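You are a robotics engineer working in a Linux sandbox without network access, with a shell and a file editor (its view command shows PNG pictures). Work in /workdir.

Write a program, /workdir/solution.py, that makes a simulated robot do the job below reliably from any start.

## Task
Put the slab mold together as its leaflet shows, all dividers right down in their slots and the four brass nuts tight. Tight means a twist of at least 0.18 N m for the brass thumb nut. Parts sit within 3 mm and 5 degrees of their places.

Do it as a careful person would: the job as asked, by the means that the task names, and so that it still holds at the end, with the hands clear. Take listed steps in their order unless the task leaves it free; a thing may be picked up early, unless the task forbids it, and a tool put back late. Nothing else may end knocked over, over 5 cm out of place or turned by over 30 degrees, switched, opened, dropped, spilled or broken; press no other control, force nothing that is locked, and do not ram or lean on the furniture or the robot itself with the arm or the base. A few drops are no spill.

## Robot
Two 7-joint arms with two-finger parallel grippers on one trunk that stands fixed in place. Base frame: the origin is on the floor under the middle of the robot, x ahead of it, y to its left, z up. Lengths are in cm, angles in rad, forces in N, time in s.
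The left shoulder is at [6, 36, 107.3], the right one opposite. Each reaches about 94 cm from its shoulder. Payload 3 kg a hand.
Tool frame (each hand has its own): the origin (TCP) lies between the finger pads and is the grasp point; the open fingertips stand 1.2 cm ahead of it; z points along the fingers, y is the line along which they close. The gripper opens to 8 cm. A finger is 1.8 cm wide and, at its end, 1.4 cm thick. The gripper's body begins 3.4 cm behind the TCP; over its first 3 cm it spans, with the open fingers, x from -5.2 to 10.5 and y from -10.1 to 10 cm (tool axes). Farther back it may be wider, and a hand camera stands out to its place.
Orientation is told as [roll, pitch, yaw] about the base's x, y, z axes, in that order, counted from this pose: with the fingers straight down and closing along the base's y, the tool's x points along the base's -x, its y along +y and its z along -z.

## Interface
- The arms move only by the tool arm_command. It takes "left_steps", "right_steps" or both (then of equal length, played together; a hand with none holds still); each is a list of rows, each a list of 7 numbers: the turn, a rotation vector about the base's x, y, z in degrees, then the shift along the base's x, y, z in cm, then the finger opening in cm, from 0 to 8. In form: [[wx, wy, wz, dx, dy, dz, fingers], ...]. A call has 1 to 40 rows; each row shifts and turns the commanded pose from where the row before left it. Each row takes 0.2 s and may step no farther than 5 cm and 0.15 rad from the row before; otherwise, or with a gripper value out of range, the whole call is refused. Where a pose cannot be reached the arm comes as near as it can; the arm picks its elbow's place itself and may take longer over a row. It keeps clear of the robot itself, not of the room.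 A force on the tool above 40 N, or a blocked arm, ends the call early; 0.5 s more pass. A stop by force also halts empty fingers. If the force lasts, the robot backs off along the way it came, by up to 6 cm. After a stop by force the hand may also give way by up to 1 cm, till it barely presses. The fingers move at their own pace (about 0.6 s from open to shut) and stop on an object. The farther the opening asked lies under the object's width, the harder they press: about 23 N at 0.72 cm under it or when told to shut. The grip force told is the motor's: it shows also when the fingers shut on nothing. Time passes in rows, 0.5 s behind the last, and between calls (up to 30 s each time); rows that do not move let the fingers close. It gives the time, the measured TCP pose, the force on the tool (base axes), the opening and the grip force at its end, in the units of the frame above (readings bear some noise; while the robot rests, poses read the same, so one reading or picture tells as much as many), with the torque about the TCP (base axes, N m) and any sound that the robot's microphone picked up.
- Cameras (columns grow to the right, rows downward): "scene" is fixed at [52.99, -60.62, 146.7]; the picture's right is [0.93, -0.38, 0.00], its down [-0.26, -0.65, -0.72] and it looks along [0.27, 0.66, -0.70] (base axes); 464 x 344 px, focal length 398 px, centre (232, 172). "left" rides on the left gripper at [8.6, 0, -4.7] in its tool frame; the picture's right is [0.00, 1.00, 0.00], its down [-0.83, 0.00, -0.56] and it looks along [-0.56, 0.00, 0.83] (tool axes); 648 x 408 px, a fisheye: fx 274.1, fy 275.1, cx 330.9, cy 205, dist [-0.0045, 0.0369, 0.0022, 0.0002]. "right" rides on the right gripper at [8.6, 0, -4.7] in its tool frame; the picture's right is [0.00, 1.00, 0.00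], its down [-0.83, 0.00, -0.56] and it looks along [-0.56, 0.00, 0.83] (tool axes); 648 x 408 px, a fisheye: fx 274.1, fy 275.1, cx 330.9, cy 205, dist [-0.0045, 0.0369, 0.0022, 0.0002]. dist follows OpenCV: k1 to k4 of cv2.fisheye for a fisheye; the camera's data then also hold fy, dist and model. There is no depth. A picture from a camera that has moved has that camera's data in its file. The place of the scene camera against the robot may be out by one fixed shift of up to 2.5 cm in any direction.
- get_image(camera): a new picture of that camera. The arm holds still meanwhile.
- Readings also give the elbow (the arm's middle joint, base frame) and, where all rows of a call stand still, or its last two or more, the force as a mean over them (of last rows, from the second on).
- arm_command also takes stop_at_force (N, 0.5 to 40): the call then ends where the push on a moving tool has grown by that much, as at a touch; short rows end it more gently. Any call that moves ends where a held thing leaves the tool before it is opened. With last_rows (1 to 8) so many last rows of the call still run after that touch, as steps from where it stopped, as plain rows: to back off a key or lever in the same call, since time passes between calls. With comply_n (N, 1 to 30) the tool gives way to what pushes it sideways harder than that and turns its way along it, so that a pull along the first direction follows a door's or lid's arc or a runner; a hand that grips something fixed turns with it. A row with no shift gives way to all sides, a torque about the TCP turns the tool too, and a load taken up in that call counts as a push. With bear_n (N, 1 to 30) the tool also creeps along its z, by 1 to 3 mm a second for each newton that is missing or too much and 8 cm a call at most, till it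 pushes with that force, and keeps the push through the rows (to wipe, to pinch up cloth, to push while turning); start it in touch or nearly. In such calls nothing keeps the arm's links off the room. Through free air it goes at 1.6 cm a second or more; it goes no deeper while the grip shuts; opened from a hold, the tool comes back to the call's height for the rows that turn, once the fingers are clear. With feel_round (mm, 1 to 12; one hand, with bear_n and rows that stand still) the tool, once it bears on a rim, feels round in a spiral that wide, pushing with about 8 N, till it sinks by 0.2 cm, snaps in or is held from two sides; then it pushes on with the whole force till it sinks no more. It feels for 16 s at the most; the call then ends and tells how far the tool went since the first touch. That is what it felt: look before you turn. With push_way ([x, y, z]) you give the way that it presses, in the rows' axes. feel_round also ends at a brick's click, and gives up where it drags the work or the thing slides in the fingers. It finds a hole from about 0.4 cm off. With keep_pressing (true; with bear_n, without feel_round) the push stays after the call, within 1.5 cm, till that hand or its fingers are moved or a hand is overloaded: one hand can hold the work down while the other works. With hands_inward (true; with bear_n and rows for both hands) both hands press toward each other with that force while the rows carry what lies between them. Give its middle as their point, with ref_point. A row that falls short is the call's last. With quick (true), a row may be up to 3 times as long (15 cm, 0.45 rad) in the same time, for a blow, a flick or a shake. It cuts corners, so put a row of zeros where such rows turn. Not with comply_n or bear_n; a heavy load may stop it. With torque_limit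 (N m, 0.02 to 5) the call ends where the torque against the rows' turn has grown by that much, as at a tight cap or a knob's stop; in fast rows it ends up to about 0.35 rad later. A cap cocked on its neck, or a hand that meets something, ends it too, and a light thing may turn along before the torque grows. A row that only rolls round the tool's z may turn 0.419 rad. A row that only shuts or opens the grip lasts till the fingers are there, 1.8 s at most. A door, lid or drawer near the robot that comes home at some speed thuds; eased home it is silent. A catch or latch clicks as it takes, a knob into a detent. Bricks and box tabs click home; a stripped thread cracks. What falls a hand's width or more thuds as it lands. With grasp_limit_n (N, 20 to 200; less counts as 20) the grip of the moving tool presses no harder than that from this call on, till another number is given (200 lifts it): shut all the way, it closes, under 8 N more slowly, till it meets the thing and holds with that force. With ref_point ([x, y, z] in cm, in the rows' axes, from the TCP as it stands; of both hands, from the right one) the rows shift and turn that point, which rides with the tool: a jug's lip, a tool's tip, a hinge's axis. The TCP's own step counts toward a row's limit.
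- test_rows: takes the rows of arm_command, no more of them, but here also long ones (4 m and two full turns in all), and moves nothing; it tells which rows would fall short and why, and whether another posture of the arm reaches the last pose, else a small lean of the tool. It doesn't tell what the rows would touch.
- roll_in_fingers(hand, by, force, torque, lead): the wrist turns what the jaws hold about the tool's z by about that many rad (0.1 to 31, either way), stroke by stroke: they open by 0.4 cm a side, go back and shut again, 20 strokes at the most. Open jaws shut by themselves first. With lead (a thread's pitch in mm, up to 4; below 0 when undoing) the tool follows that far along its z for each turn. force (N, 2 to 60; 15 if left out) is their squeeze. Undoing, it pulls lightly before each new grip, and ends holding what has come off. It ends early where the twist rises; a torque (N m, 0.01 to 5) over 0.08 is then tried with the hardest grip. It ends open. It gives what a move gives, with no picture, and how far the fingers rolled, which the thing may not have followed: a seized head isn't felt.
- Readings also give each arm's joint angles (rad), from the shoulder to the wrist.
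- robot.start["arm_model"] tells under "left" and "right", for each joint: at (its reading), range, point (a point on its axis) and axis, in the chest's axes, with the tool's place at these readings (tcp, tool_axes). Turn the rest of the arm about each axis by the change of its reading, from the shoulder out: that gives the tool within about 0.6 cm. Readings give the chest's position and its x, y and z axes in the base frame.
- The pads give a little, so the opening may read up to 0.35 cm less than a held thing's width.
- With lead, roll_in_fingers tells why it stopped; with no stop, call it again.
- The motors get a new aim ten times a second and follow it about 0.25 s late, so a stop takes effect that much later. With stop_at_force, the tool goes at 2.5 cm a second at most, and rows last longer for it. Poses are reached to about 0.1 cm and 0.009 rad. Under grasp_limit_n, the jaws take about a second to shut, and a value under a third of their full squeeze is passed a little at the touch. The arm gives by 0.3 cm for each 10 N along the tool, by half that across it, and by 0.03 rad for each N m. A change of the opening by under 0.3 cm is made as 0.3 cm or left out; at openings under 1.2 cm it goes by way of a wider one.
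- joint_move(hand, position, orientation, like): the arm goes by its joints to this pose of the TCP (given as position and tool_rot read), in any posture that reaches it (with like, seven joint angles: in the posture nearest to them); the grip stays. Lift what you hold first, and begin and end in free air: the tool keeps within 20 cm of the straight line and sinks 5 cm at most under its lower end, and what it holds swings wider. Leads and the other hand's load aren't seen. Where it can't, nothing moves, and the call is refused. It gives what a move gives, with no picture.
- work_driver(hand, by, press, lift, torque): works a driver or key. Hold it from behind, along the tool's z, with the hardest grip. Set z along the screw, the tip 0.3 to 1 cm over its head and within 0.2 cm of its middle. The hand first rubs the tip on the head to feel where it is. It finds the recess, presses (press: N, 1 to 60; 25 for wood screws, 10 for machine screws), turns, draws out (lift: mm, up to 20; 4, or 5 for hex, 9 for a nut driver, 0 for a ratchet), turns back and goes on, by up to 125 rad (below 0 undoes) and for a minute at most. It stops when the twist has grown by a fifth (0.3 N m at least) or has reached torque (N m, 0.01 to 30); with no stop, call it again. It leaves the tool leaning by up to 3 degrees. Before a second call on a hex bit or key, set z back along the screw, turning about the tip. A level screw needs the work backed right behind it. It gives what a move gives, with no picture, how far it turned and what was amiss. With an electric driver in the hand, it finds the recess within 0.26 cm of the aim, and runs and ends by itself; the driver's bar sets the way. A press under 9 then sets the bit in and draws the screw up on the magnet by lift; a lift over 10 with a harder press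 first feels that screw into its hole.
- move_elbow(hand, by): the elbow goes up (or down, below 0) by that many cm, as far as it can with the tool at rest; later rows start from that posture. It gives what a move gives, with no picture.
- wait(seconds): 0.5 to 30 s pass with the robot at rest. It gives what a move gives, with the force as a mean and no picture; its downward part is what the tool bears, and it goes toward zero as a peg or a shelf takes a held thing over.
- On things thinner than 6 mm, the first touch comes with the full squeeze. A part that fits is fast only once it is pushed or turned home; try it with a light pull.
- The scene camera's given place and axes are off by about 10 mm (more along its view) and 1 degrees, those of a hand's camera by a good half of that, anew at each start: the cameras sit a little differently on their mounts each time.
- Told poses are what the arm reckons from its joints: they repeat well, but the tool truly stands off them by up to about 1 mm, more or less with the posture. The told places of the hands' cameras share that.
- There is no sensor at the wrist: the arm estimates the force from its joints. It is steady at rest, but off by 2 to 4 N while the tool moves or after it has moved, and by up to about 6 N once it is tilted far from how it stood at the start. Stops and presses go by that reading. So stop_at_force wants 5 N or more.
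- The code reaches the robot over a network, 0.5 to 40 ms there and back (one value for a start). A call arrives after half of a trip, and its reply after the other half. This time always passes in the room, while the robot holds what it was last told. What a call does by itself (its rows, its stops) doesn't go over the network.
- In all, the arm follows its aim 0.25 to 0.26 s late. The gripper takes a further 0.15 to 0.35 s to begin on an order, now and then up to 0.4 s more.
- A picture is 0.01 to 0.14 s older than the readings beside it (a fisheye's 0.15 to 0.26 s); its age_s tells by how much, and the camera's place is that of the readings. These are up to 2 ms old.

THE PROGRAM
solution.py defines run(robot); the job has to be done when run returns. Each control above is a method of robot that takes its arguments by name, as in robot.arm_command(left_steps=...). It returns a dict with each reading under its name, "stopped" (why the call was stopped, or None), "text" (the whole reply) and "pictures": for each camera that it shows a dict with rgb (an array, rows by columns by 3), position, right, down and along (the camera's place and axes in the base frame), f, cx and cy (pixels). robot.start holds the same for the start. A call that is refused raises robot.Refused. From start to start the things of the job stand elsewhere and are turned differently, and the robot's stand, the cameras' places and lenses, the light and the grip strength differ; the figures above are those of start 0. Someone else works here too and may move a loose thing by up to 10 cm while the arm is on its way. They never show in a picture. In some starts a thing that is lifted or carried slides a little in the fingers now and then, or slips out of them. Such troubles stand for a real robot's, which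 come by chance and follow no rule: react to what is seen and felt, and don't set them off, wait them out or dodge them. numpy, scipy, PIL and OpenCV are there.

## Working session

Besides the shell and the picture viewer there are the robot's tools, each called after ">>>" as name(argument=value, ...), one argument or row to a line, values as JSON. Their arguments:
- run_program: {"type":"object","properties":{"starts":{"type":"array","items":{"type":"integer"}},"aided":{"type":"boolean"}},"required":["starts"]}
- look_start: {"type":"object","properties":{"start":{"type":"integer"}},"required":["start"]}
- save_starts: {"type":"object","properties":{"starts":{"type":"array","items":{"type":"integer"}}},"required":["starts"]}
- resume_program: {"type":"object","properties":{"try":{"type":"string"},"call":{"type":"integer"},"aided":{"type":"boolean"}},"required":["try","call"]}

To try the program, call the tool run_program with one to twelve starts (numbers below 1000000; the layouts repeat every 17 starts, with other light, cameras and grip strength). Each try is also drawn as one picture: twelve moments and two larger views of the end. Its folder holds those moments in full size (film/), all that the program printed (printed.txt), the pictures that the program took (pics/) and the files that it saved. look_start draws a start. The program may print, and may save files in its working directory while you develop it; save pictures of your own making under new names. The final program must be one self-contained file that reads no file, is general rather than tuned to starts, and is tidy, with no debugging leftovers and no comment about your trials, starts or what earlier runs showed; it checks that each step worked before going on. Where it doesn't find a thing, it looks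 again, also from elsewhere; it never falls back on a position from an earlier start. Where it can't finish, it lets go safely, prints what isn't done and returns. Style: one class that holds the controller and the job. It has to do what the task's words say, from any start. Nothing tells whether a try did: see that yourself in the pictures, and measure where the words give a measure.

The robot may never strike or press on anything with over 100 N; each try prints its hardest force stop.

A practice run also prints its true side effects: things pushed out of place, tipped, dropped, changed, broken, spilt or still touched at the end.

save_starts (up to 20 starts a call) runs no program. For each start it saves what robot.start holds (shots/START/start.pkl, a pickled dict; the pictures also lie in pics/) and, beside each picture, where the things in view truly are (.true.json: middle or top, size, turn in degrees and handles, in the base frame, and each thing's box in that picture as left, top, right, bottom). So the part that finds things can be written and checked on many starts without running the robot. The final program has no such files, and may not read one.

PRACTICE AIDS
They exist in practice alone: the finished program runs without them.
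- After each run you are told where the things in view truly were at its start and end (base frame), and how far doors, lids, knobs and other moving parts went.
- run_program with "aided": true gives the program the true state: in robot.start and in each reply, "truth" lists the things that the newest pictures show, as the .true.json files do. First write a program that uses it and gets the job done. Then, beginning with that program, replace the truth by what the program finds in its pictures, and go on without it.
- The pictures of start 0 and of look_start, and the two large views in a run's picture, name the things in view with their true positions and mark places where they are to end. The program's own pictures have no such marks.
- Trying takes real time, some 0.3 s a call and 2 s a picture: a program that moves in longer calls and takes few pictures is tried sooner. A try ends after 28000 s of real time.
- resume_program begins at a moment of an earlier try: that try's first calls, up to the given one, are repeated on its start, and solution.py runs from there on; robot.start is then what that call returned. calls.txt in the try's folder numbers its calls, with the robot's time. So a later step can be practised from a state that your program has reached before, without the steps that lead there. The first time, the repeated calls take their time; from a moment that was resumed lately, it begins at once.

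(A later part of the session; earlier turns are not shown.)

View /workdir/v/a.png

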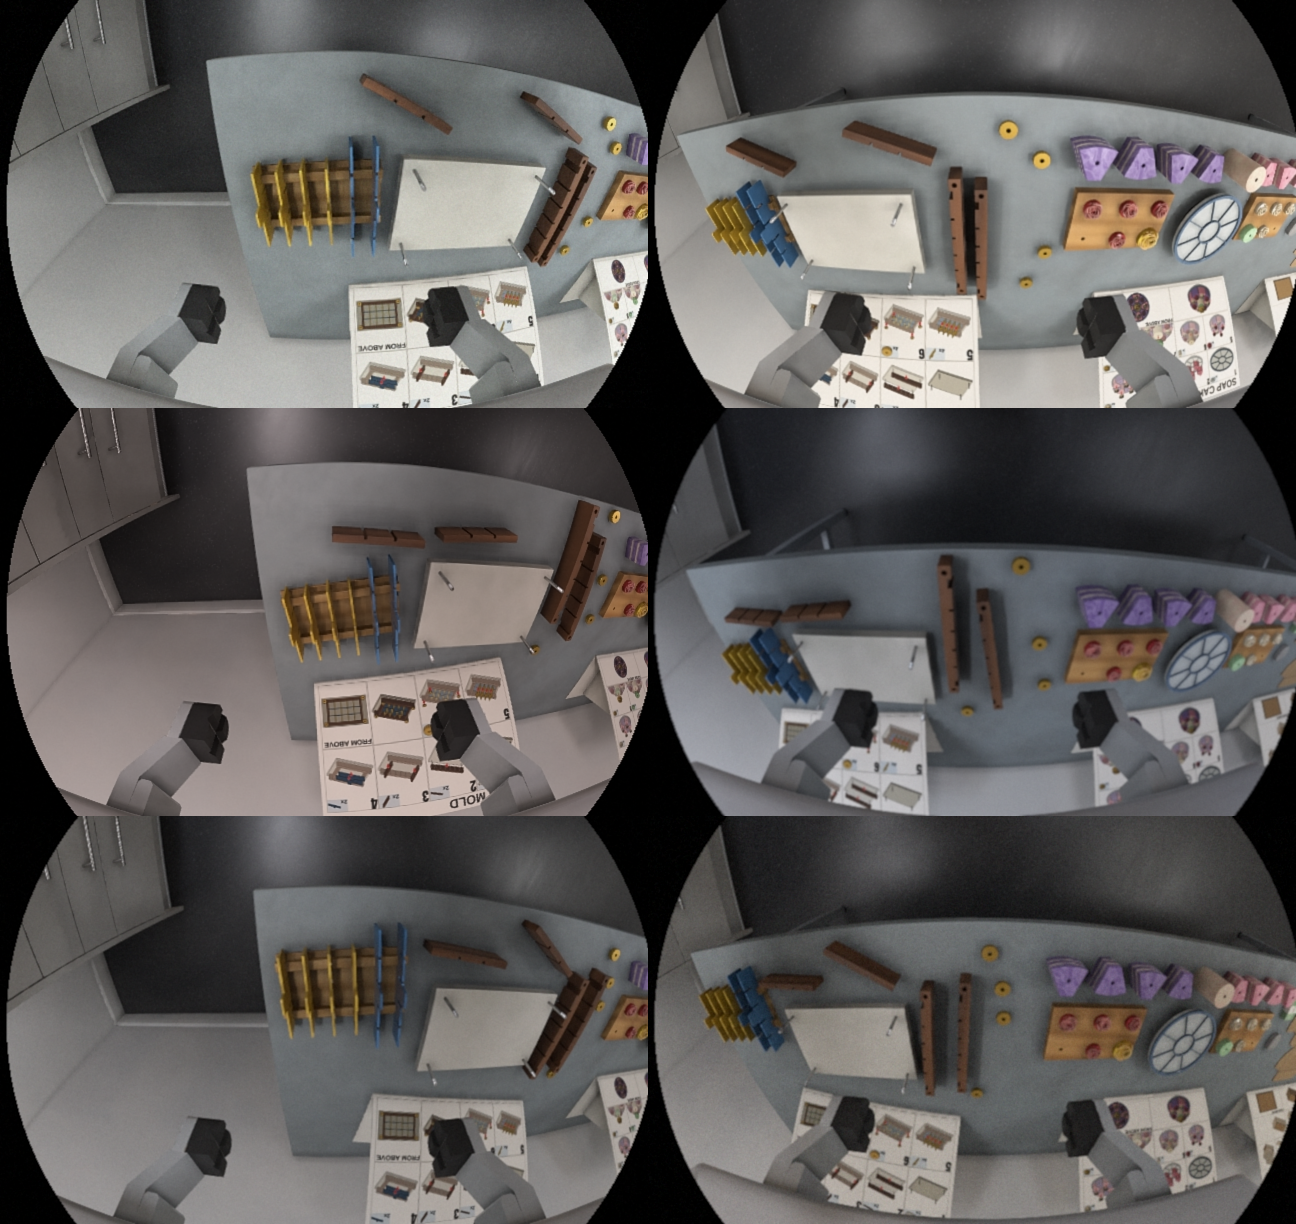

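```bash
cd /workdir; mkdir -p dev; cat > dev/lib.py <<'E'
import numpy as np, cv2, pickle, json
def load(png):
    d=json.load(open(png[:-4]+'.json')); d={k:(np.array(v,float) if isinstance(v,list) else v) for k,v in d.items()}
    d['rgb']=cv2.imread(png)[:,:,::-1].copy(); return d
def proj(p,X):
    R=np.array([p['right'],p['down'],p['along']]); c=(np.asarray(X,float)-p['position'])@R.T
    if 'dist' in p:
        r=np.hypot(c[...,0],c[...,1])+1e-12; t=np.arctan2(r,c[...,2]); k=p['dist']
        td=t*(1+k[0]*t**2+k[1]*t**4+k[2]*t**6+k[3]*t**8)
        return np.stack([p['cx']+p['f']*td*c[...,0]/r,p['cy']+p['fy']*td*c[...,1]/r],-1)
    return np.stack([p['cx']+p['f']*c[...,0]/c[...,2],p['cy']+p['f']*c[...,1]/c[...,2]],-1)
def ortho(p,z,x0,x1,y0,y1,s):
    xs=np.arange(x1,x0,-1/s); ys=np.arange(y1,y0,-1/s)
    X=np.stack(np.broadcast_arrays(xs[:,None],ys[None,:],z),-1)
    uv=proj(p,X).astype(np.float32)
    return cv2.remap(p['rgb'],uv[...,0],uv[...,1],cv2.INTER_CUBIC)
E
python3 -c "
import sys; sys.path.insert(0,'dev')
from lib import *
rows=[]
for i in [0,1,2,3,6,10]:
    s=pickle.load(open(f'shots/{i}/start.pkl','rb'))
    r=[]
    for c in ['left','right']:
        o=ortho(s['pictures'][c],75.5,55,105,-35,55,7.5)
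        for x in range(60,105,10):
            cv2.line(o,(0,int((105-x)*7.5)),(2000,int((105-x)*7.5)),(255,0,0),1); cv2.putText(o,str(x),(0,int((105-x)*7.5)),0,.4,(255,255,0))
        for y in range(-30,55,10):
            cv2.line(o,(int((55-y)*7.5),0),(int((55-y)*7.5),2000),(255,0,0),1); cv2.putText(o,str(y),(int((55-y)*7.5),12),0,.4,(255,255,0))
        r.append(o)
    rows.append(np.hstack(r))
cv2.imwrite('v/a.png',np.vstack(rows[:4])[:,:,::-1])
"
```

```text
(no output)
```

View /workdir/v/a.png

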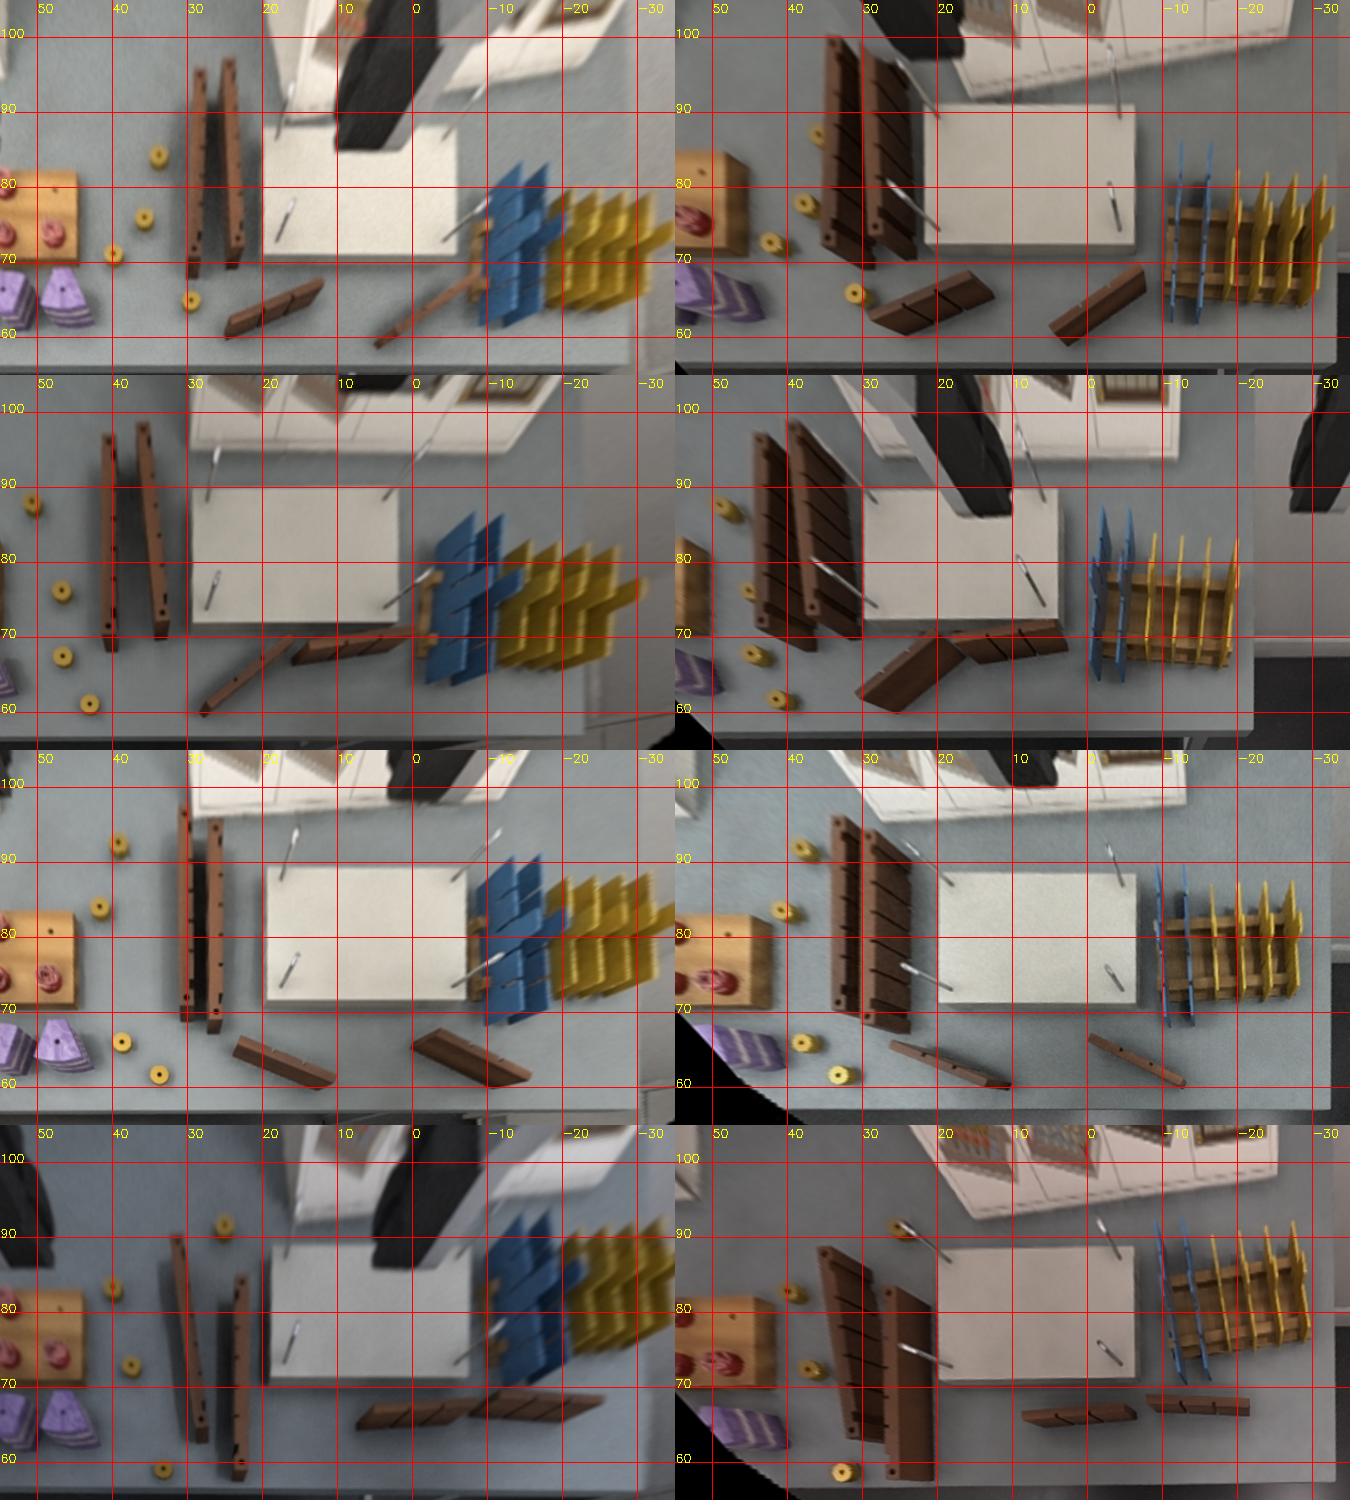

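```bash
cd /workdir; cat > dev/basic.py <<'E'
import numpy as np, pickle, time
from scipy.spatial.transform import Rotation as Rot
R0=np.diag([-1.,1,-1])
def rot(r,p,y): return Rot.from_euler('xyz',[r,p,y],degrees=True).as_matrix()@R0
class B:
    def __init__(s,robot):
        s.r=robot; s.s=robot.start; s.g={h:s.s[h+'_grip_width'] for h in('left','right')}; s.log=[]
    def pose(s,h): return np.array(s.s[h+'_position']),Rot.from_euler('xyz',s.s[h+'_tool_rot']).as_matrix()@R0
    def rows(s,h,p,R,g=None,step=3.,ang=.12):
        p0,Q=s.pose(h); w=Rot.from_matrix(R@Q.T).as_rotvec(); d=np.array(p,float)-p0
        n=int(max(1,np.ceil(np.linalg.norm(d)/step),np.ceil(np.linalg.norm(w)/ang)))
        g=s.g[h] if g is None else g
        return [list(np.degrees(w/n))+list(d/n)+[min(8,g)]]*n
    def go(s,h,p,R,g=None,step=3.,ang=.12,**k):
        rows=s.rows(h,p,R,g,step,ang)
        if g is not None: s.g[h]=g
        for i in range(0,len(rows),40):
            s.s=s.r.arm_command(**{h+'_steps':rows[i:i+40]},**k)
        p1,R1=s.pose(h)
        print(h,'to',np.round(p,2),'err',np.round(p1-p,2),np.round(Rot.from_matrix(R1@R.T).as_rotvec(),3),'F',s.s[h+'_ft_force'],'w',s.s[h+'_grip_width'],s.s['stopped'],'q',s.s[h+'_joint angles'],'t',s.s['time'])
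        return s.s
    def pic(s,c):
        r=s.r.get_image(camera=c); s.log.append({k:v for k,v in r.items() if k!='pictures'}); return r
E
cp dev/basic.py solution.py; cat >> solution.py <<'E'
def run(robot):
    import os,sys
    print(os.getcwd(),os.cpu_count(),sys.version)
    b=B(robot)
    r=b.go('right',[45,-45,105],rot(0,0,0)); print(r['text'],list(r['pictures']),list(r))
    r=b.pic('left'); print(r['text'],list(r))
    for p,e in [([66,6,98],(0,0,0)),([70,6,90],(0,0,0)),([74,6,88],(0,10,0)),([72,14,88],(0,0,-40)),([70,0,90],(0,0,35)),([76,12,88],(0,0,-90)),([72,16,86],(0,-25,0)),([80,6,89],(0,-25,0)),
                ([73,26,86],(0,0,0)),([74,26,84],(0,10,0)),([78,24,84],(0,0,90)),([70,24,83],(0,0,60)),([64,16,84],(0,0,0)),([62,17,82],(0,15,20)),([66,29,80],(0,0,0)),([72,38,80],(0,-20,0))]:
        b.go('left',p,rot(*e)); b.pic('left')
    b.go('left',[60,30,95],rot(0,0,0))
    for g in (4,2,0):
        b.go('left',[60,30,95],rot(0,0,0),g); robot.wait(seconds=1); b.pic('left'); b.pic('scene')
    for p,e in [([86.9,14,79],(-38,0,90)),([80,20,81],(0,0,0)),([83,20,81],(0,0,0)),([85,20,81],(0,0,0)),([93.6,32,74.7],(0,-46,0)),([92,32,74.7],(0,-46,0))]:
        t=robot.test_rows(left_steps=b.rows('left',p,rot(*e))); print(p,e,t['text'],list(t))
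    b.go('left',[50,40,100],rot(0,0,0),8)
    b.go('right',[60,-20,100],rot(0,0,0))
    for p,e in [([66,-20,92],(0,0,0)),([70,-14,88],(0,0,0)),([71,-14,87],(0,0,-70)),([71,-24,87],(0,0,80)),([70,-25,86],(0,-15,40)),([64,-2,84],(0,0,35)),([72,0,90],(0,0,30))]:
        b.go('right',p,rot(*e)); b.pic('right')
    pickle.dump(b.log,open('log.pkl','wb'))
E
```

```text
(no output)
```

>>> run_program(
  starts=[0],
  aided=true,
)

```text
start 0: the program ran to its end; ended at 67 s after 69 calls; force stops 0; side effects: none; picture: runs/003_start0/film.png
truly, at the start (base frame, cm): long mold wall middle [83.0, 24.2, 76.0], turned 3.0 degrees; short mold wall middle [63.7, -2.0, 76.0], turned 125.0 degrees; long divider middle [71.7, -11.4, 77.5], turned -3.0 degrees; long mold wall middle [81.7, 28.8, 76.0], turned -2.0 degrees; short mold wall middle [63.9, 18.7, 76.0], turned -67.0 degrees; long divider middle [71.5, -14.7, 77.5], turned -3.0 degrees; cross divider middle [71.3, -18.0, 77.5], turned -3.0 degrees; cross divider middle [71.1, -21.3, 77.5], turned -3.0 degrees; cross divider middle [70.9, -24.5, 77.5], turned -3.0 degrees; cross divider middle [70.7, -27.8, 77.5], turned -3.0 degrees; brass thumb nut middle [72.1, 40.1, 74.7], turned 162.0 degrees; brass thumb nut middle [65.7, 29.4, 74.7], turned 2.0 degrees; brass thumb nut middle [77.1, 35.8, 74.7], turned -150.0 degrees; brass thumb nut middle [85.8, 33.9, 74.7], turned 105.0 degrees; divider holder middle [71.2, -19.6, 74.9], turned -93.0 degrees; purple soap wedge middle [65.1, 45.8, 76.2], turned -179.0 degrees
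truly, at the end (base frame, cm): long mold wall middle [83.0, 24.2, 76.0], turned 3.0 degrees; short mold wall middle [63.7, -2.0, 76.0], turned 125.0 degrees; long divider middle [71.7, -11.4, 77.5], turned -3.0 degrees; long mold wall middle [81.7, 28.8, 76.0], turned -2.0 degrees; short mold wall middle [63.9, 18.7, 76.0], turned -67.0 degrees; long divider middle [71.5, -14.7, 77.5], turned -3.0 degrees; cross divider middle [71.3, -18.0, 77.5], turned -3.0 degrees; cross divider middle [71.1, -21.3, 77.5], turned -3.0 degrees; cross divider middle [70.9, -24.5, 77.5], turned -3.0 degrees; cross divider middle [70.7, -27.8, 77.5], turned -3.0 degrees; brass thumb nut middle [72.1, 40.1, 74.7], turned 162.0 degrees; brass thumb nut middle [65.7, 29.4, 74.7], turned 2.0 degrees; brass thumb nut middle [77.1, 35.8, 74.7], turned -150.0 degrees; slab mold base middle [80.0, 6.8, 77.7], turned -90.0 degrees; divider holder middle [71.2, -19.6, 74.9], turned -93.0 degrees; purple soap wedge middle [65.1, 45.8, 76.2], turned -179.0 degrees
w 4.0 None q [-0.04, 0.148, 0.154, 2.218, -0.038, 0.778, 0.136] t 40.1
left to [60 30 95] err [ 0.04 -0.01 -0.04] [-0.003  0.005 -0.004] F [-1.7, 0.8, -0.4] w 2.0 None q [-0.042, 0.152, 0.154, 2.215, -0.028, 0.782, 0.127] t 42.9
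left to [60 30 95] err [ 0.03  0.   -0.04] [-0.007 -0.004  0.003] F [-0.8, 0.3, 0.7] w 0.0 None q [-0.044, 0.148, 0.154, 2.222, -0.024, 0.77, 0.129] t 45.7
[86.9, 14, 79] (-38, 0, 90) every row is in reach ['stopped', 'text', 'every row is in reach', 'truth', 'pictures']
[80, 20, 81] (0, 0, 0) every row is in reach ['stopped', 'text', 'every row is in reach', 'truth', 'pictures']
[83, 20, 81] (0, 0, 0) every row is in reach ['stopped', 'text', 'every row is in reach', 'truth', 'pictures']
[85, 20, 81] (0, 0, 0) every row is in reach ['stopped', 'text', 'every row is in reach', 'truth', 'pictures']
[93.6, 32, 74.7] (0, -46, 0) every row is in reach ['stopped', 'text', 'every row is in reach', 'truth', 'pictures']
[92, 32, 74.7] (0, -46, 0) every row is in reach ['stopped', 'text', 'every row is in reach', 'truth', 'pictures']
left to [ 50  40 100] err [0.   0.09 0.12] [ 0.002 -0.003  0.002] F [0.0, -1.8, -0.3] w 7.99 None q [-0.138, -0.225, 0.045, 2.517, 0.01, 0.845, -0.099] t 49.0
right to [ 60 -20 100] err [-0.08  0.08  0.02] [-0.002  0.002  0.   ] F [-0.9, 0.2, 0.8] w 7.99 None q [0.316, 0.124, -0.026, 2.105, 0.002, 0.916, 0.288] t 51.6
right to [ 66 -20  92] err [ 0.08 -0.03  0.1 ] [0.    0.    0.002] F [0.9, -0.3, 0.7] w 7.99 None q [0.29, 0.398, -0.031, 1.932, 0.017, 0.812, 0.246] t 52.9
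right to [ 70 -14  88] err [-0.07  0.    0.03] [-0.    -0.003 -0.007] F [-0.3, -0.2, 2.1] w 7.99 None q [0.372, 0.611, -0.047, 1.702, 0.035, 0.827, 0.318] t 54.0
right to [ 71 -14  87] err [ 0.08 -0.03 -0.12] [ 0.001 -0.004 -0.001] F [0.5, 0.7, 0.8] w 7.99 None q [0.546, 0.677, -0.258, 1.646, 0.216, 0.843, 1.424] t 56.8
right to [ 71 -24  87] err [0.08 0.12 0.23] [0.    0.    0.004] F [0.3, 1.5, 0.9] w 7.99 None q [-0.002, 0.595, 0.208, 1.765, -0.162, 0.798, -1.115] t 61.7
right to [ 70 -25  86] err [ 0.   -0.13 -0.05] [ 0.004  0.001 -0.001] F [-0.4, 0.1, 2.0] w 7.99 None q [-0.035, 0.527, 0.195, 2.004, 0.117, 0.401, -0.675] t 63.6
right to [64 -2 84] err [ 0.07  0.01 -0.07] [-0.005 -0.006  0.   ] F [0.2, -0.3, 0.6] w 7.99 None q [0.471, 0.672, 0.066, 1.716, -0.072, 0.754, -0.035] t 65.8
right to [72  0 90] err [-0.03  0.02  0.1 ] [ 0.001  0.006 -0.001] F [-0.1, 0.1, 1.1] w 7.99 None q [0.461, 0.834, 0.056, 1.25, -0.044, 1.065, -0.003] t 67.1
```

```bash
cd /workdir; ls runs/003_start0 runs/003_start0/pics | head -40; head -90 runs/003_start0/printed.txt | cut -c1-260; head -20 runs/003_start0/calls.txt; grep -l "slab mold base" -r runs/003_start0 | head -3
```

```text
runs/003_start0:
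calls.txt
film
film.png
log.pkl
pics
printed.txt
solution.py

runs/003_start0/pics:
000_left.json
000_left.png
000_right.json
000_right.png
000_scene.json
000_scene.png
002_left.json
002_left.png
005_left.json
005_left.png
007_left.json
007_left.png
009_left.json
009_left.png
011_left.json
011_left.png
014_left.json
014_left.png
016_left.json
016_left.png
019_left.json
019_left.png
021_left.json
021_left.png
023_left.json
023_left.png
025_left.json
025_left.png
028_left.json
028_left.png
/workdir/runs/003_start0 2 3.13.15 (main, Aug  5 2026, 12:25:43) [GCC 15.3.0]
right to [ 45 -45 105] err [-0.08 -0.14  0.  ] [ 0.002 -0.002  0.002] F [0.3, 0.7, 0.9] w 7.99 None q [0.082, -0.449, -0.3, 2.566, -0.148, 1.011, -0.112] t 2.9
time: 2.9
left_position: [47.72, 32.47, 107.98]
left_tool_rot: [0.002, 0.0, 0.0]
left_ft_force: [0.1, -0.8, 0.4]
left_moment: [0.07, 0.0, -0.03]
left_grip_width: 7.99
left_gripper_force: 0.0
left_joint angles: [-0.019, -0.4, 0.096, 2.463, 0.04, 1.079, 0.052]
left_elbow: [1.3, 35.11, 139.58]
right_position: [44.92, -45.14, 105.0]
right_tool_rot: [0.002, -0.002, 0.002]
right_ft_force: [0.3, 0.7, 0.9]
right_moment: [0.06, 0.09, -0.05]
right_grip_width: 7.99
right_gripper_force: 0.1
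right_joint angles: [0.082, -0.449, -0.3, 2.566, -0.148, 1.011, -0.112]
right_elbow: [-0.39, -39.01, 139.22]
right joints allow a turn about the tool's z of: [3.142, -4.189]
chest position: [0.01, 0.0, 107.29]
chest axes: [[1.0, 0.0, -0.0001], [0.0, 1.0, -0.0001], [0.0001, 0.0001, 1.0]] [] ['stopped', 'text', 'time', 'left_position', 'left_tool_rot', 'left_ft_force', 'left_moment', 'left_grip_width', 'left_gripper_force', 'left_joint angles', 'left_elbow', 'right_po
taken ['stopped', 'text', 'taken', 'truth', 'pictures']
left to [66  6 98] err [-0.03 -0.04  0.01] [ 0.003  0.002 -0.   ] F [-0.1, 0.0, -0.3] w 7.99 None q [0.225, 0.475, 0.281, 1.665, -0.152, 1.026, 0.557] t 5.9
left to [70  6 90] err [-0.01 -0.05  0.01] [0.002 0.    0.   ] F [-1.0, -0.4, -0.3] w 7.99 None q [0.244, 0.688, 0.243, 1.532, -0.19, 0.946, 0.545] t 7.2
left to [74  6 88] err [-0.01 -0.04  0.06] [-0.007 -0.002 -0.001] F [-0.5, -1.8, -0.1] w 7.99 None q [0.253, 0.974, 0.25, 1.051, -0.136, 1.292, 0.457] t 8.2
left to [72 14 88] err [-0.03  0.07 -0.01] [-0.001 -0.004  0.   ] F [-0.3, -2.4, 1.4] w 7.99 None q [0.04, 0.696, 0.339, 1.6, -0.278, 0.89, -0.218] t 10.1
left to [70  0 90] err [ 0.02 -0.01 -0.07] [-0.003  0.004  0.003] F [-2.2, -1.8, 0.4] w 7.99 None q [0.424, 0.771, 0.119, 1.37, -0.093, 1.007, 1.173] t 12.8
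left to [76 12 88] err [-0.02 -0.09  0.08] [-0.003  0.003 -0.005] F [-1.7, -0.7, 0.0] w 7.99 None q [-0.003, 0.876, 0.471, 1.326, -0.412, 1.037, -1.044] t 17.2
left to [72 16 86] err [ 0.03 -0.02 -0.01] [ 0.002 -0.005  0.003] F [-0.9, 0.3, -0.8] w 7.99 None q [0.375, 0.597, -0.106, 1.95, -0.38, 0.188, 0.661] t 20.5
left to [80  6 89] err [-0.03 -0.01 -0.06] [0.002 0.001 0.004] F [-1.1, 0.2, 0.0] w 7.99 None q [0.426, 0.829, -0.038, 1.424, -0.297, 0.506, 0.642] t 22.1
left to [73 26 86] err [-0.07 -0.02  0.04] [-0.007  0.002  0.   ] F [-0.3, -0.7, 1.0] w 7.99 None q [0.047, 0.651, 0.113, 1.695, -0.087, 0.803, 0.197] t 24.2
left to [74 26 84] err [ 0.08  0.02 -0.06] [0.007 0.001 0.001] F [-0.3, -2.6, 1.7] w 7.99 None q [0.054, 0.81, 0.113, 1.435, -0.073, 1.077, 0.18] t 25.2
left to [78 24 84] err [-0.02  0.11 -0.17] [-0.002 -0.004 -0.002] F [0.5, -0.3, -0.3] w 7.99 None q [0.302, 0.85, -0.18, 1.407, 0.175, 0.897, 1.642] t 28.5
left to [70 24 83] err [-0.01 -0.02  0.01] [ 0.001 -0.003 -0.005] F [0.3, -0.8, -0.3] w 7.99 None q [0.271, 0.634, -0.091, 1.815, 0.082, 0.693, 1.178] t 30.1
left to [64 16 84] err [-0.05 -0.03  0.04] [ 0.002 -0.002  0.   ] F [-1.9, -2.7, 0.6] w 7.99 None q [0.188, 0.527, 0.147, 1.977, -0.127, 0.644, 0.417] t 32.4
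left to [62 17 82] err [-0.06 -0.05 -0.03] [0.001 0.008 0.006] F [-1.7, -1.0, 0.4] w 7.99 None q [0.138, 0.604, 0.164, 1.873, 0.082, 0.892, 0.581] t 33.7
left to [66 29 80] err [0.08 0.04 0.13] [-0.005  0.002 -0.007] F [-2.8, -1.6, 0.8] w 7.99 None q [0.009, 0.59, 0.105, 1.995, -0.099, 0.56, 0.173] t 35.3
left to [72 38 80] err [-0.04 -0.02 -0.07] [ 0.001 -0.003 -0.002] F [-4.0, -0.5, -1.1] w 7.99 None q [-0.106, 0.67, 0.059, 2.009, -0.145, 0.113, 0.073] t 36.7
left to [60 30 95] err [-0.04  0.    0.01] [ 0.002 -0.007  0.005] F [-0.4, 0.8, -0.4] w 7.99 None q [-0.04, 0.145, 0.154, 2.225, -0.035, 0.766, 0.141] t 38.9
left to [60 30 95] err [-0.04  0.01  0.01] [ 0.005  0.001 -0.003] F [0.1, 0.1, 0.6] w 4.0 None q [-0.04, 0.148, 0.154, 2.218, -0.038, 0.778, 0.136] t 40.1
left to [60 30 95] err [ 0.04 -0.01 -0.04] [-0.003  0.005 -0.004] F [-1.7, 0.8, -0.4] w 2.0 None q [-0.042, 0.152, 0.154, 2.215, -0.028, 0.782, 0.127] t 42.9
left to [60 30 95] err [ 0.03  0.   -0.04] [-0.007 -0.004  0.003] F [-0.8, 0.3, 0.7] w 0.0 None q [-0.044, 0.148, 0.154, 2.222, -0.024, 0.77, 0.129] t 45.7
[86.9, 14, 79] (-38, 0, 90) every row is in reach ['stopped', 'text', 'every row is in reach', 'truth', 'pictures']
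[80, 20, 81] (0, 0, 0) every row is in reach ['stopped', 'text', 'every row is in reach', 'truth', 'pictures']
[83, 20, 81] (0, 0, 0) every row is in reach ['stopped', 'text', 'every row is in reach', 'truth', 'pictures']
[85, 20, 81] (0, 0, 0) every row is in reach ['stopped', 'text', 'every row is in reach', 'truth', 'pictures']
[93.6, 32, 74.7] (0, -46, 0) every row is in reach ['stopped', 'text', 'every row is in reach', 'truth', 'pictures']
[92, 32, 74.7] (0, -46, 0) every row is in reach ['stopped', 'text', 'every row is in reach', 'truth', 'pictures']
left to [ 50  40 100] err [0.   0.09 0.12] [ 0.002 -0.003  0.002] F [0.0, -1.8, -0.3] w 7.99 None q [-0.138, -0.225, 0.045, 2.517, 0.01, 0.845, -0.099] t 49.0
right to [ 60 -20 100] err [-0.08  0.08  0.02] [-0.002  0.002  0.   ] F [-0.9, 0.2, 0.8] w 7.99 None q [0.316, 0.124, -0.026, 2.105, 0.002, 0.916, 0.288] t 51.6
right to [ 66 -20  92] err [ 0.08 -0.03  0.1 ] [0.    0.    0.002] F [0.9, -0.3, 0.7] w 7.99 None q [0.29, 0.398, -0.031, 1.932, 0.017, 0.812, 0.246] t 52.9
right to [ 70 -14  88] err [-0.07  0.    0.03] [-0.    -0.003 -0.007] F [-0.3, -0.2, 2.1] w 7.99 None q [0.372, 0.611, -0.047, 1.702, 0.035, 0.827, 0.318] t 54.0
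right to [ 71 -14  87] err [ 0.08 -0.03 -0.12] [ 0.001 -0.004 -0.001] F [0.5, 0.7, 0.8] w 7.99 None q [0.546, 0.677, -0.258, 1.646, 0.216, 0.843, 1.424] t 56.8
right to [ 71 -24  87] err [0.08 0.12 0.23] [0.    0.    0.004] F [0.3, 1.5, 0.9] w 7.99 None q [-0.002, 0.595, 0.208, 1.765, -0.162, 0.798, -1.115] t 61.7
right to [ 70 -25  86] err [ 0.   -0.13 -0.05] [ 0.004  0.001 -0.001] F [-0.4, 0.1, 2.0] w 7.99 None q [-0.035, 0.527, 0.195, 2.004, 0.117, 0.401, -0.675] t 63.6
right to [64 -2 84] err [ 0.07  0.01 -0.07] [-0.005 -0.006  0.   ] F [0.2, -0.3, 0.6] w 7.99 None q [0.471, 0.672, 0.066, 1.716, -0.072, 0.754, -0.035] t 65.8
right to [72  0 90] err [-0.03  0.02  0.1 ] [ 0.001  0.006 -0.001] F [-0.1, 0.1, 1.1] w 7.99 None q [0.461, 0.834, 0.056, 1.25, -0.044, 1.065, -0.003] t 67.1
1 2.9 s arm_command
2 3.0 s get_image
3 5.9 s arm_command
4 5.9 s get_image
5 7.2 s arm_command
6 7.2 s get_image
7 8.2 s arm_command
8 8.2 s get_image
9 10.1 s arm_command
10 10.1 s get_image
11 12.8 s arm_command
12 12.9 s get_image
13 17.2 s arm_command
14 17.2 s get_image
15 20.5 s arm_command
16 20.6 s get_image
17 22.1 s arm_command
18 22.1 s get_image
19 24.2 s arm_command
20 24.2 s get_image
runs/003_start0/log.pkl
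```

```bash
cd /workdir; ls runs/003_start0/pics/*.png | xargs -n1 basename | tr '\n' ' '; python3 -c "
import pickle
L=pickle.load(open('runs/003_start0/log.pkl','rb'))
for l in L:
    for t in l['truth']:
        if 'base' in t['name']: print(t)
" | head -3; cat > dev/mont.py <<'E'
import sys
from PIL import Image, ImageDraw
out=sys.argv[1]; cols=int(sys.argv[2]); sc=float(sys.argv[3]); fs=sys.argv[4:]
ims=[Image.open(f).convert('RGB') for f in fs]
ims=[i.resize((int(i.width*sc),int(i.height*sc)),Image.LANCZOS) for i in ims]
w=max(i.width for i in ims); h=max(i.height for i in ims)
W=Image.new('RGB',(w*cols,h*((len(ims)+cols-1)//cols)))
for j,i in enumerate(ims):
    ImageDraw.Draw(i).text((3,3),fs[j].split('/')[-1],fill=(255,255,0)); W.paste(i,((j%cols)*w,(j//cols)*h))
W.save(out)
E
cd runs/003_start0/pics; python3 /workdir/dev/mont.py /workdir/v/a.png 2 1.15 $(ls *_left.png | sed -n 3,10p);  python3 /workdir/dev/mont.py /workdir/v/b.png 2 1.15 $(ls *_left.png | sed -n 11,18p)
```

```text
000_left.png 000_right.png 000_scene.png 002_left.png 005_left.png 007_left.png 009_left.png 011_left.png 014_left.png 016_left.png 019_left.png 021_left.png 023_left.png 025_left.png 028_left.png 030_left.png 032_left.png 035_left.png 037_left.png 039_left.png 044_left.png 045_scene.png 048_left.png 049_scene.png 052_left.png 053_scene.png 064_right.png 066_right.png 068_right.png 071_right.png 073_right.png 075_right.png 078_right.png {'name': 'slab mold base', 'centre': [80.0, 6.8, 77.7], 'size': [26.0, 17.2, 7.5], 'yaw': -90.0, 'tilt': 0, 'foot_top_z': [74.0, 81.5]}
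{'name': 'slab mold base', 'centre': [80.0, 6.8, 77.7], 'size': [26.0, 17.2, 7.5], 'yaw': -90.0, 'tilt': 0, 'foot_top_z': [74.0, 81.5]}
{'name': 'slab mold base', 'centre': [80.0, 6.8, 77.7], 'size': [26.0, 17.2, 7.5], 'yaw': -90.0, 'tilt': 0, 'foot_top_z': [74.0, 81.5]}
```

View /workdir/v/a.png

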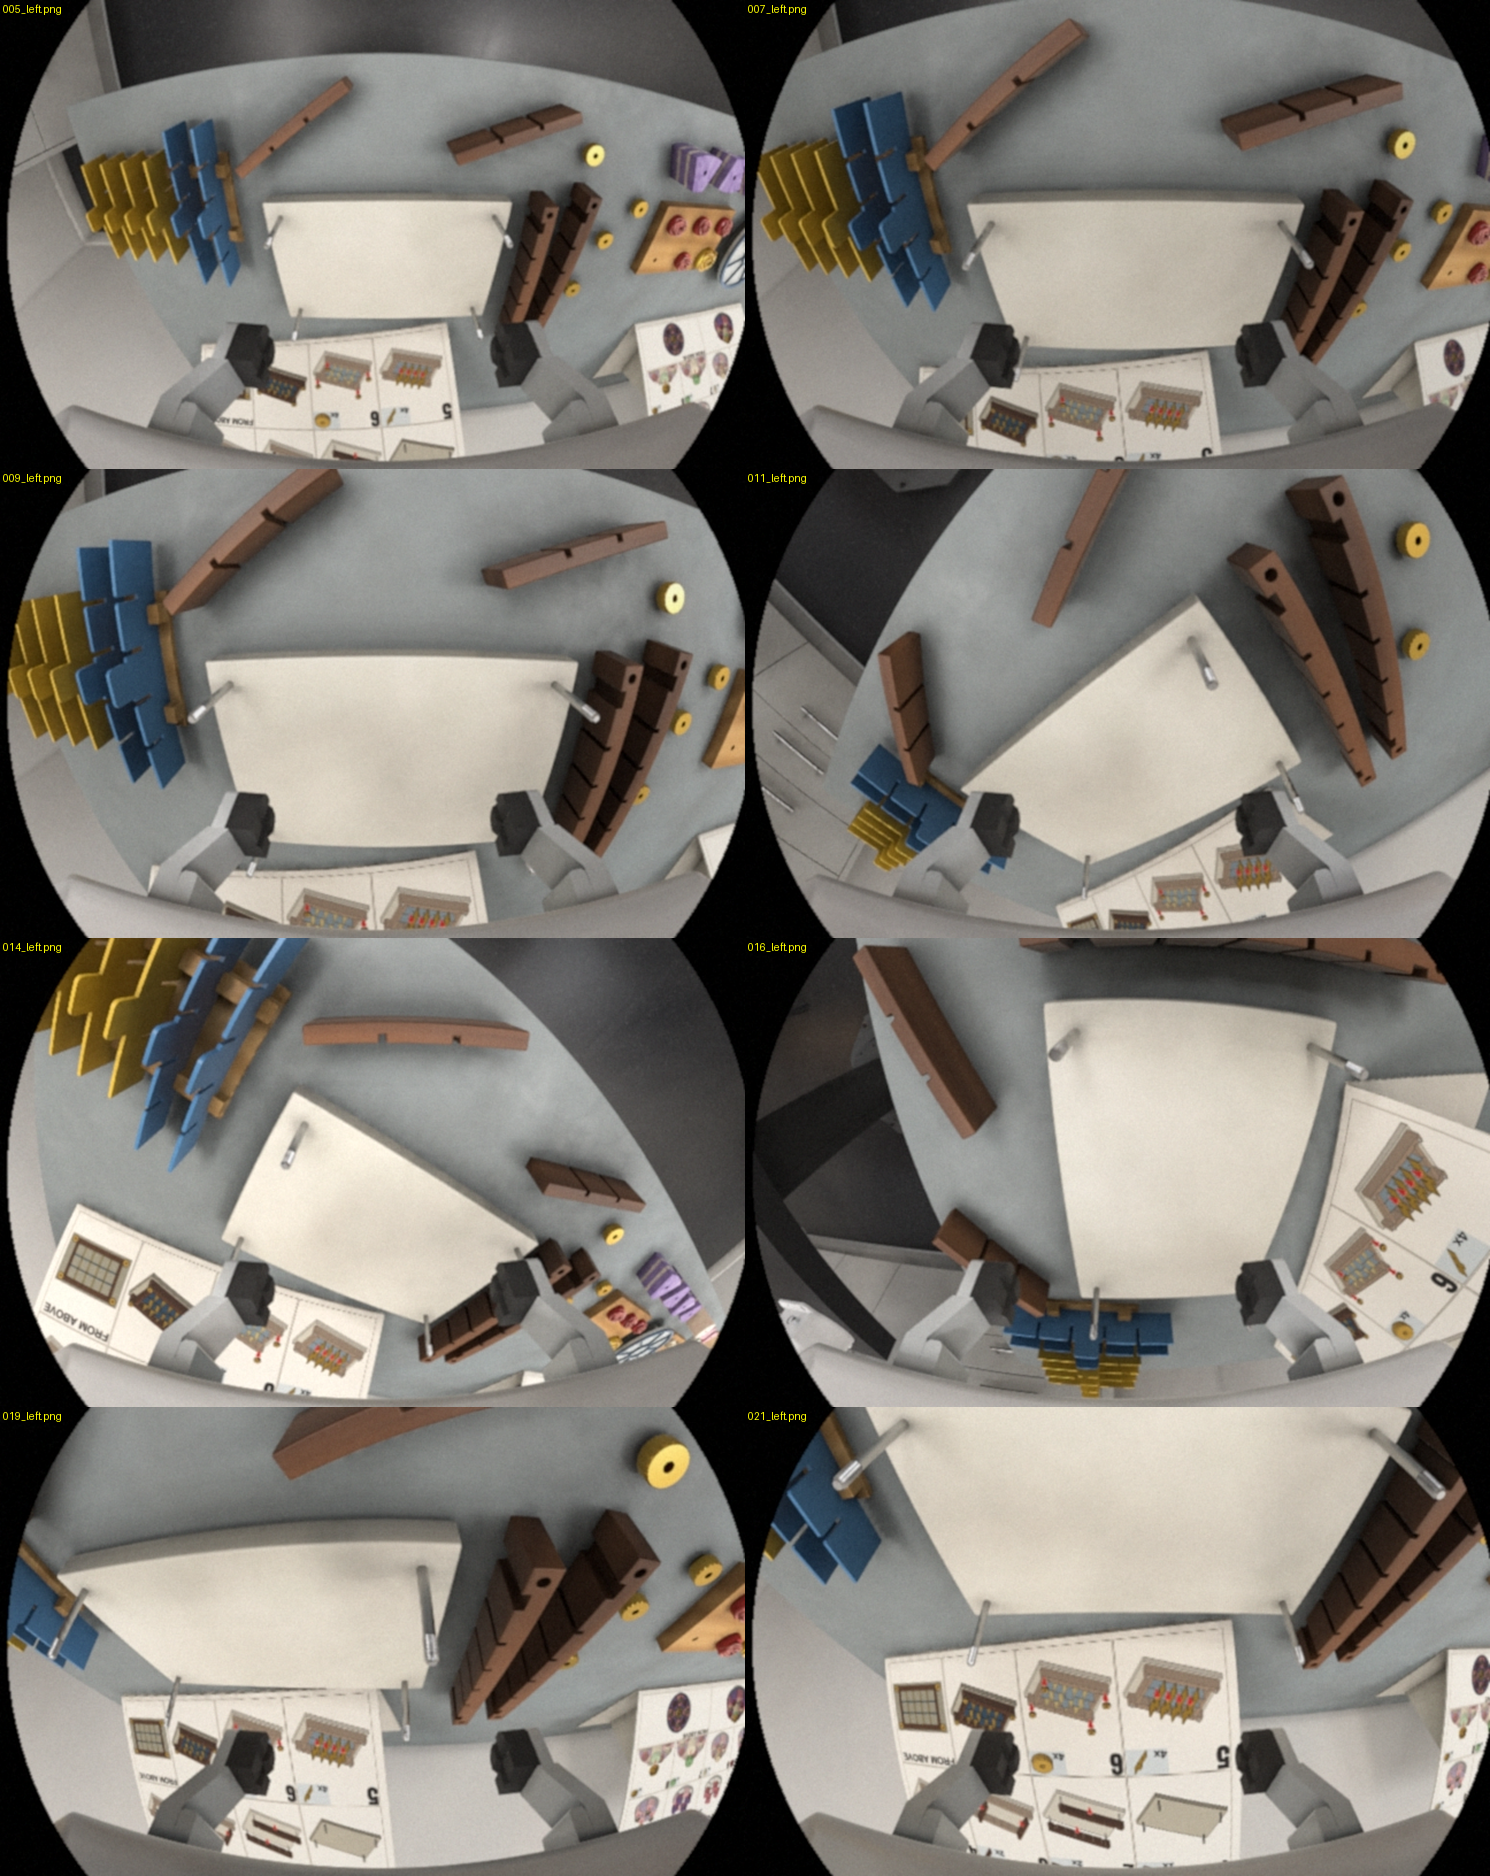

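View /workdir/v/b.png

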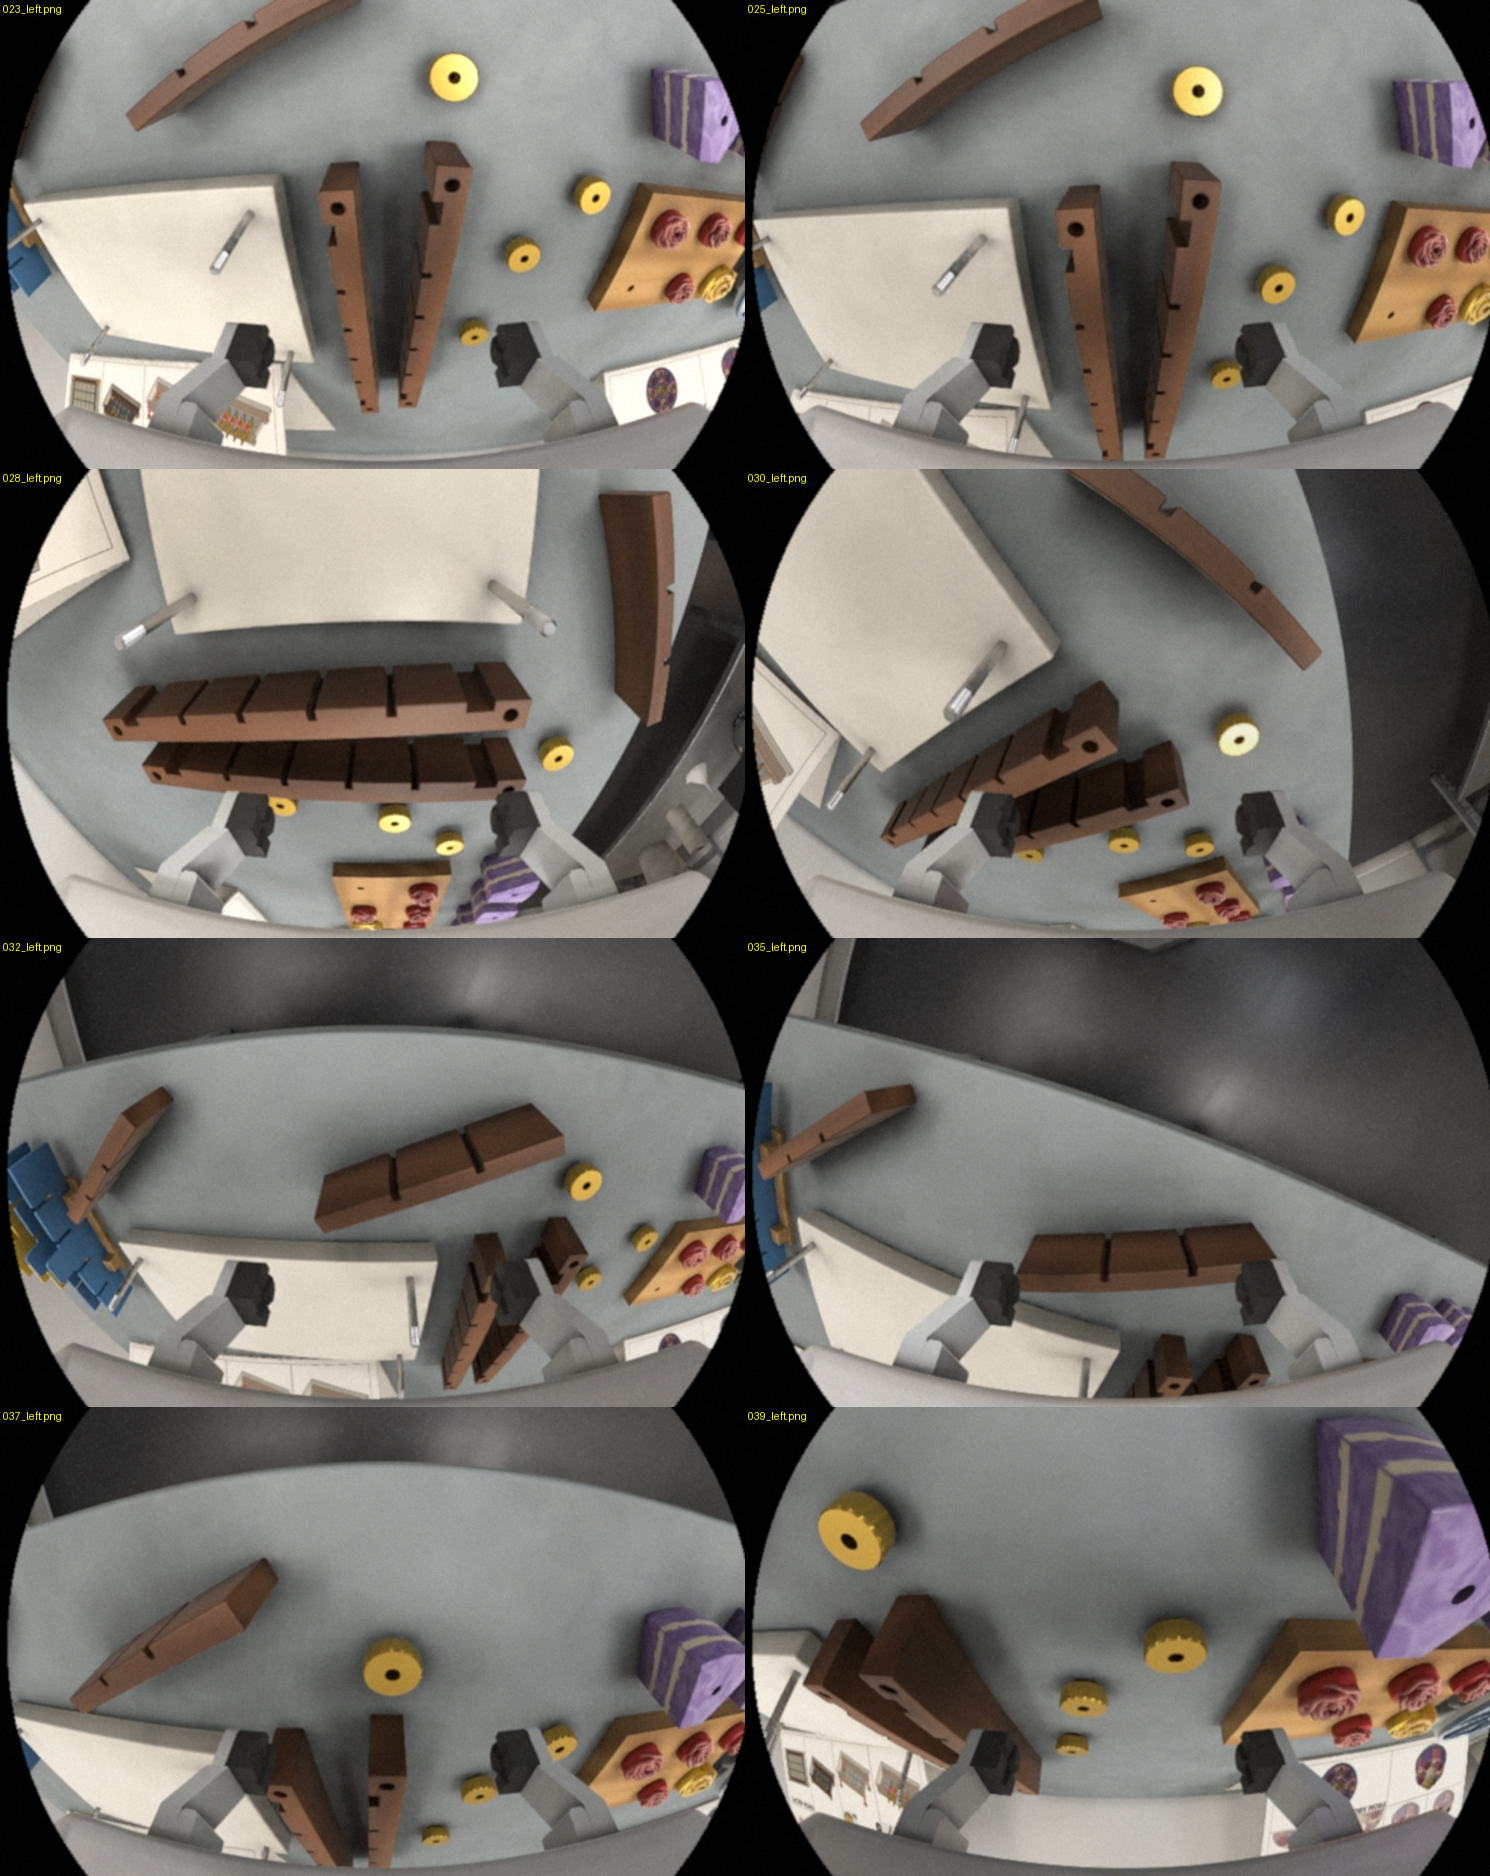

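```bash
cd /workdir/runs/003_start0/pics; python3 /workdir/dev/mont.py /workdir/v/a.png 2 1.15 066_right.png 068_right.png 071_right.png 073_right.png 075_right.png 078_right.png 048_left.png 052_left.png
```

```text
(no output)
```

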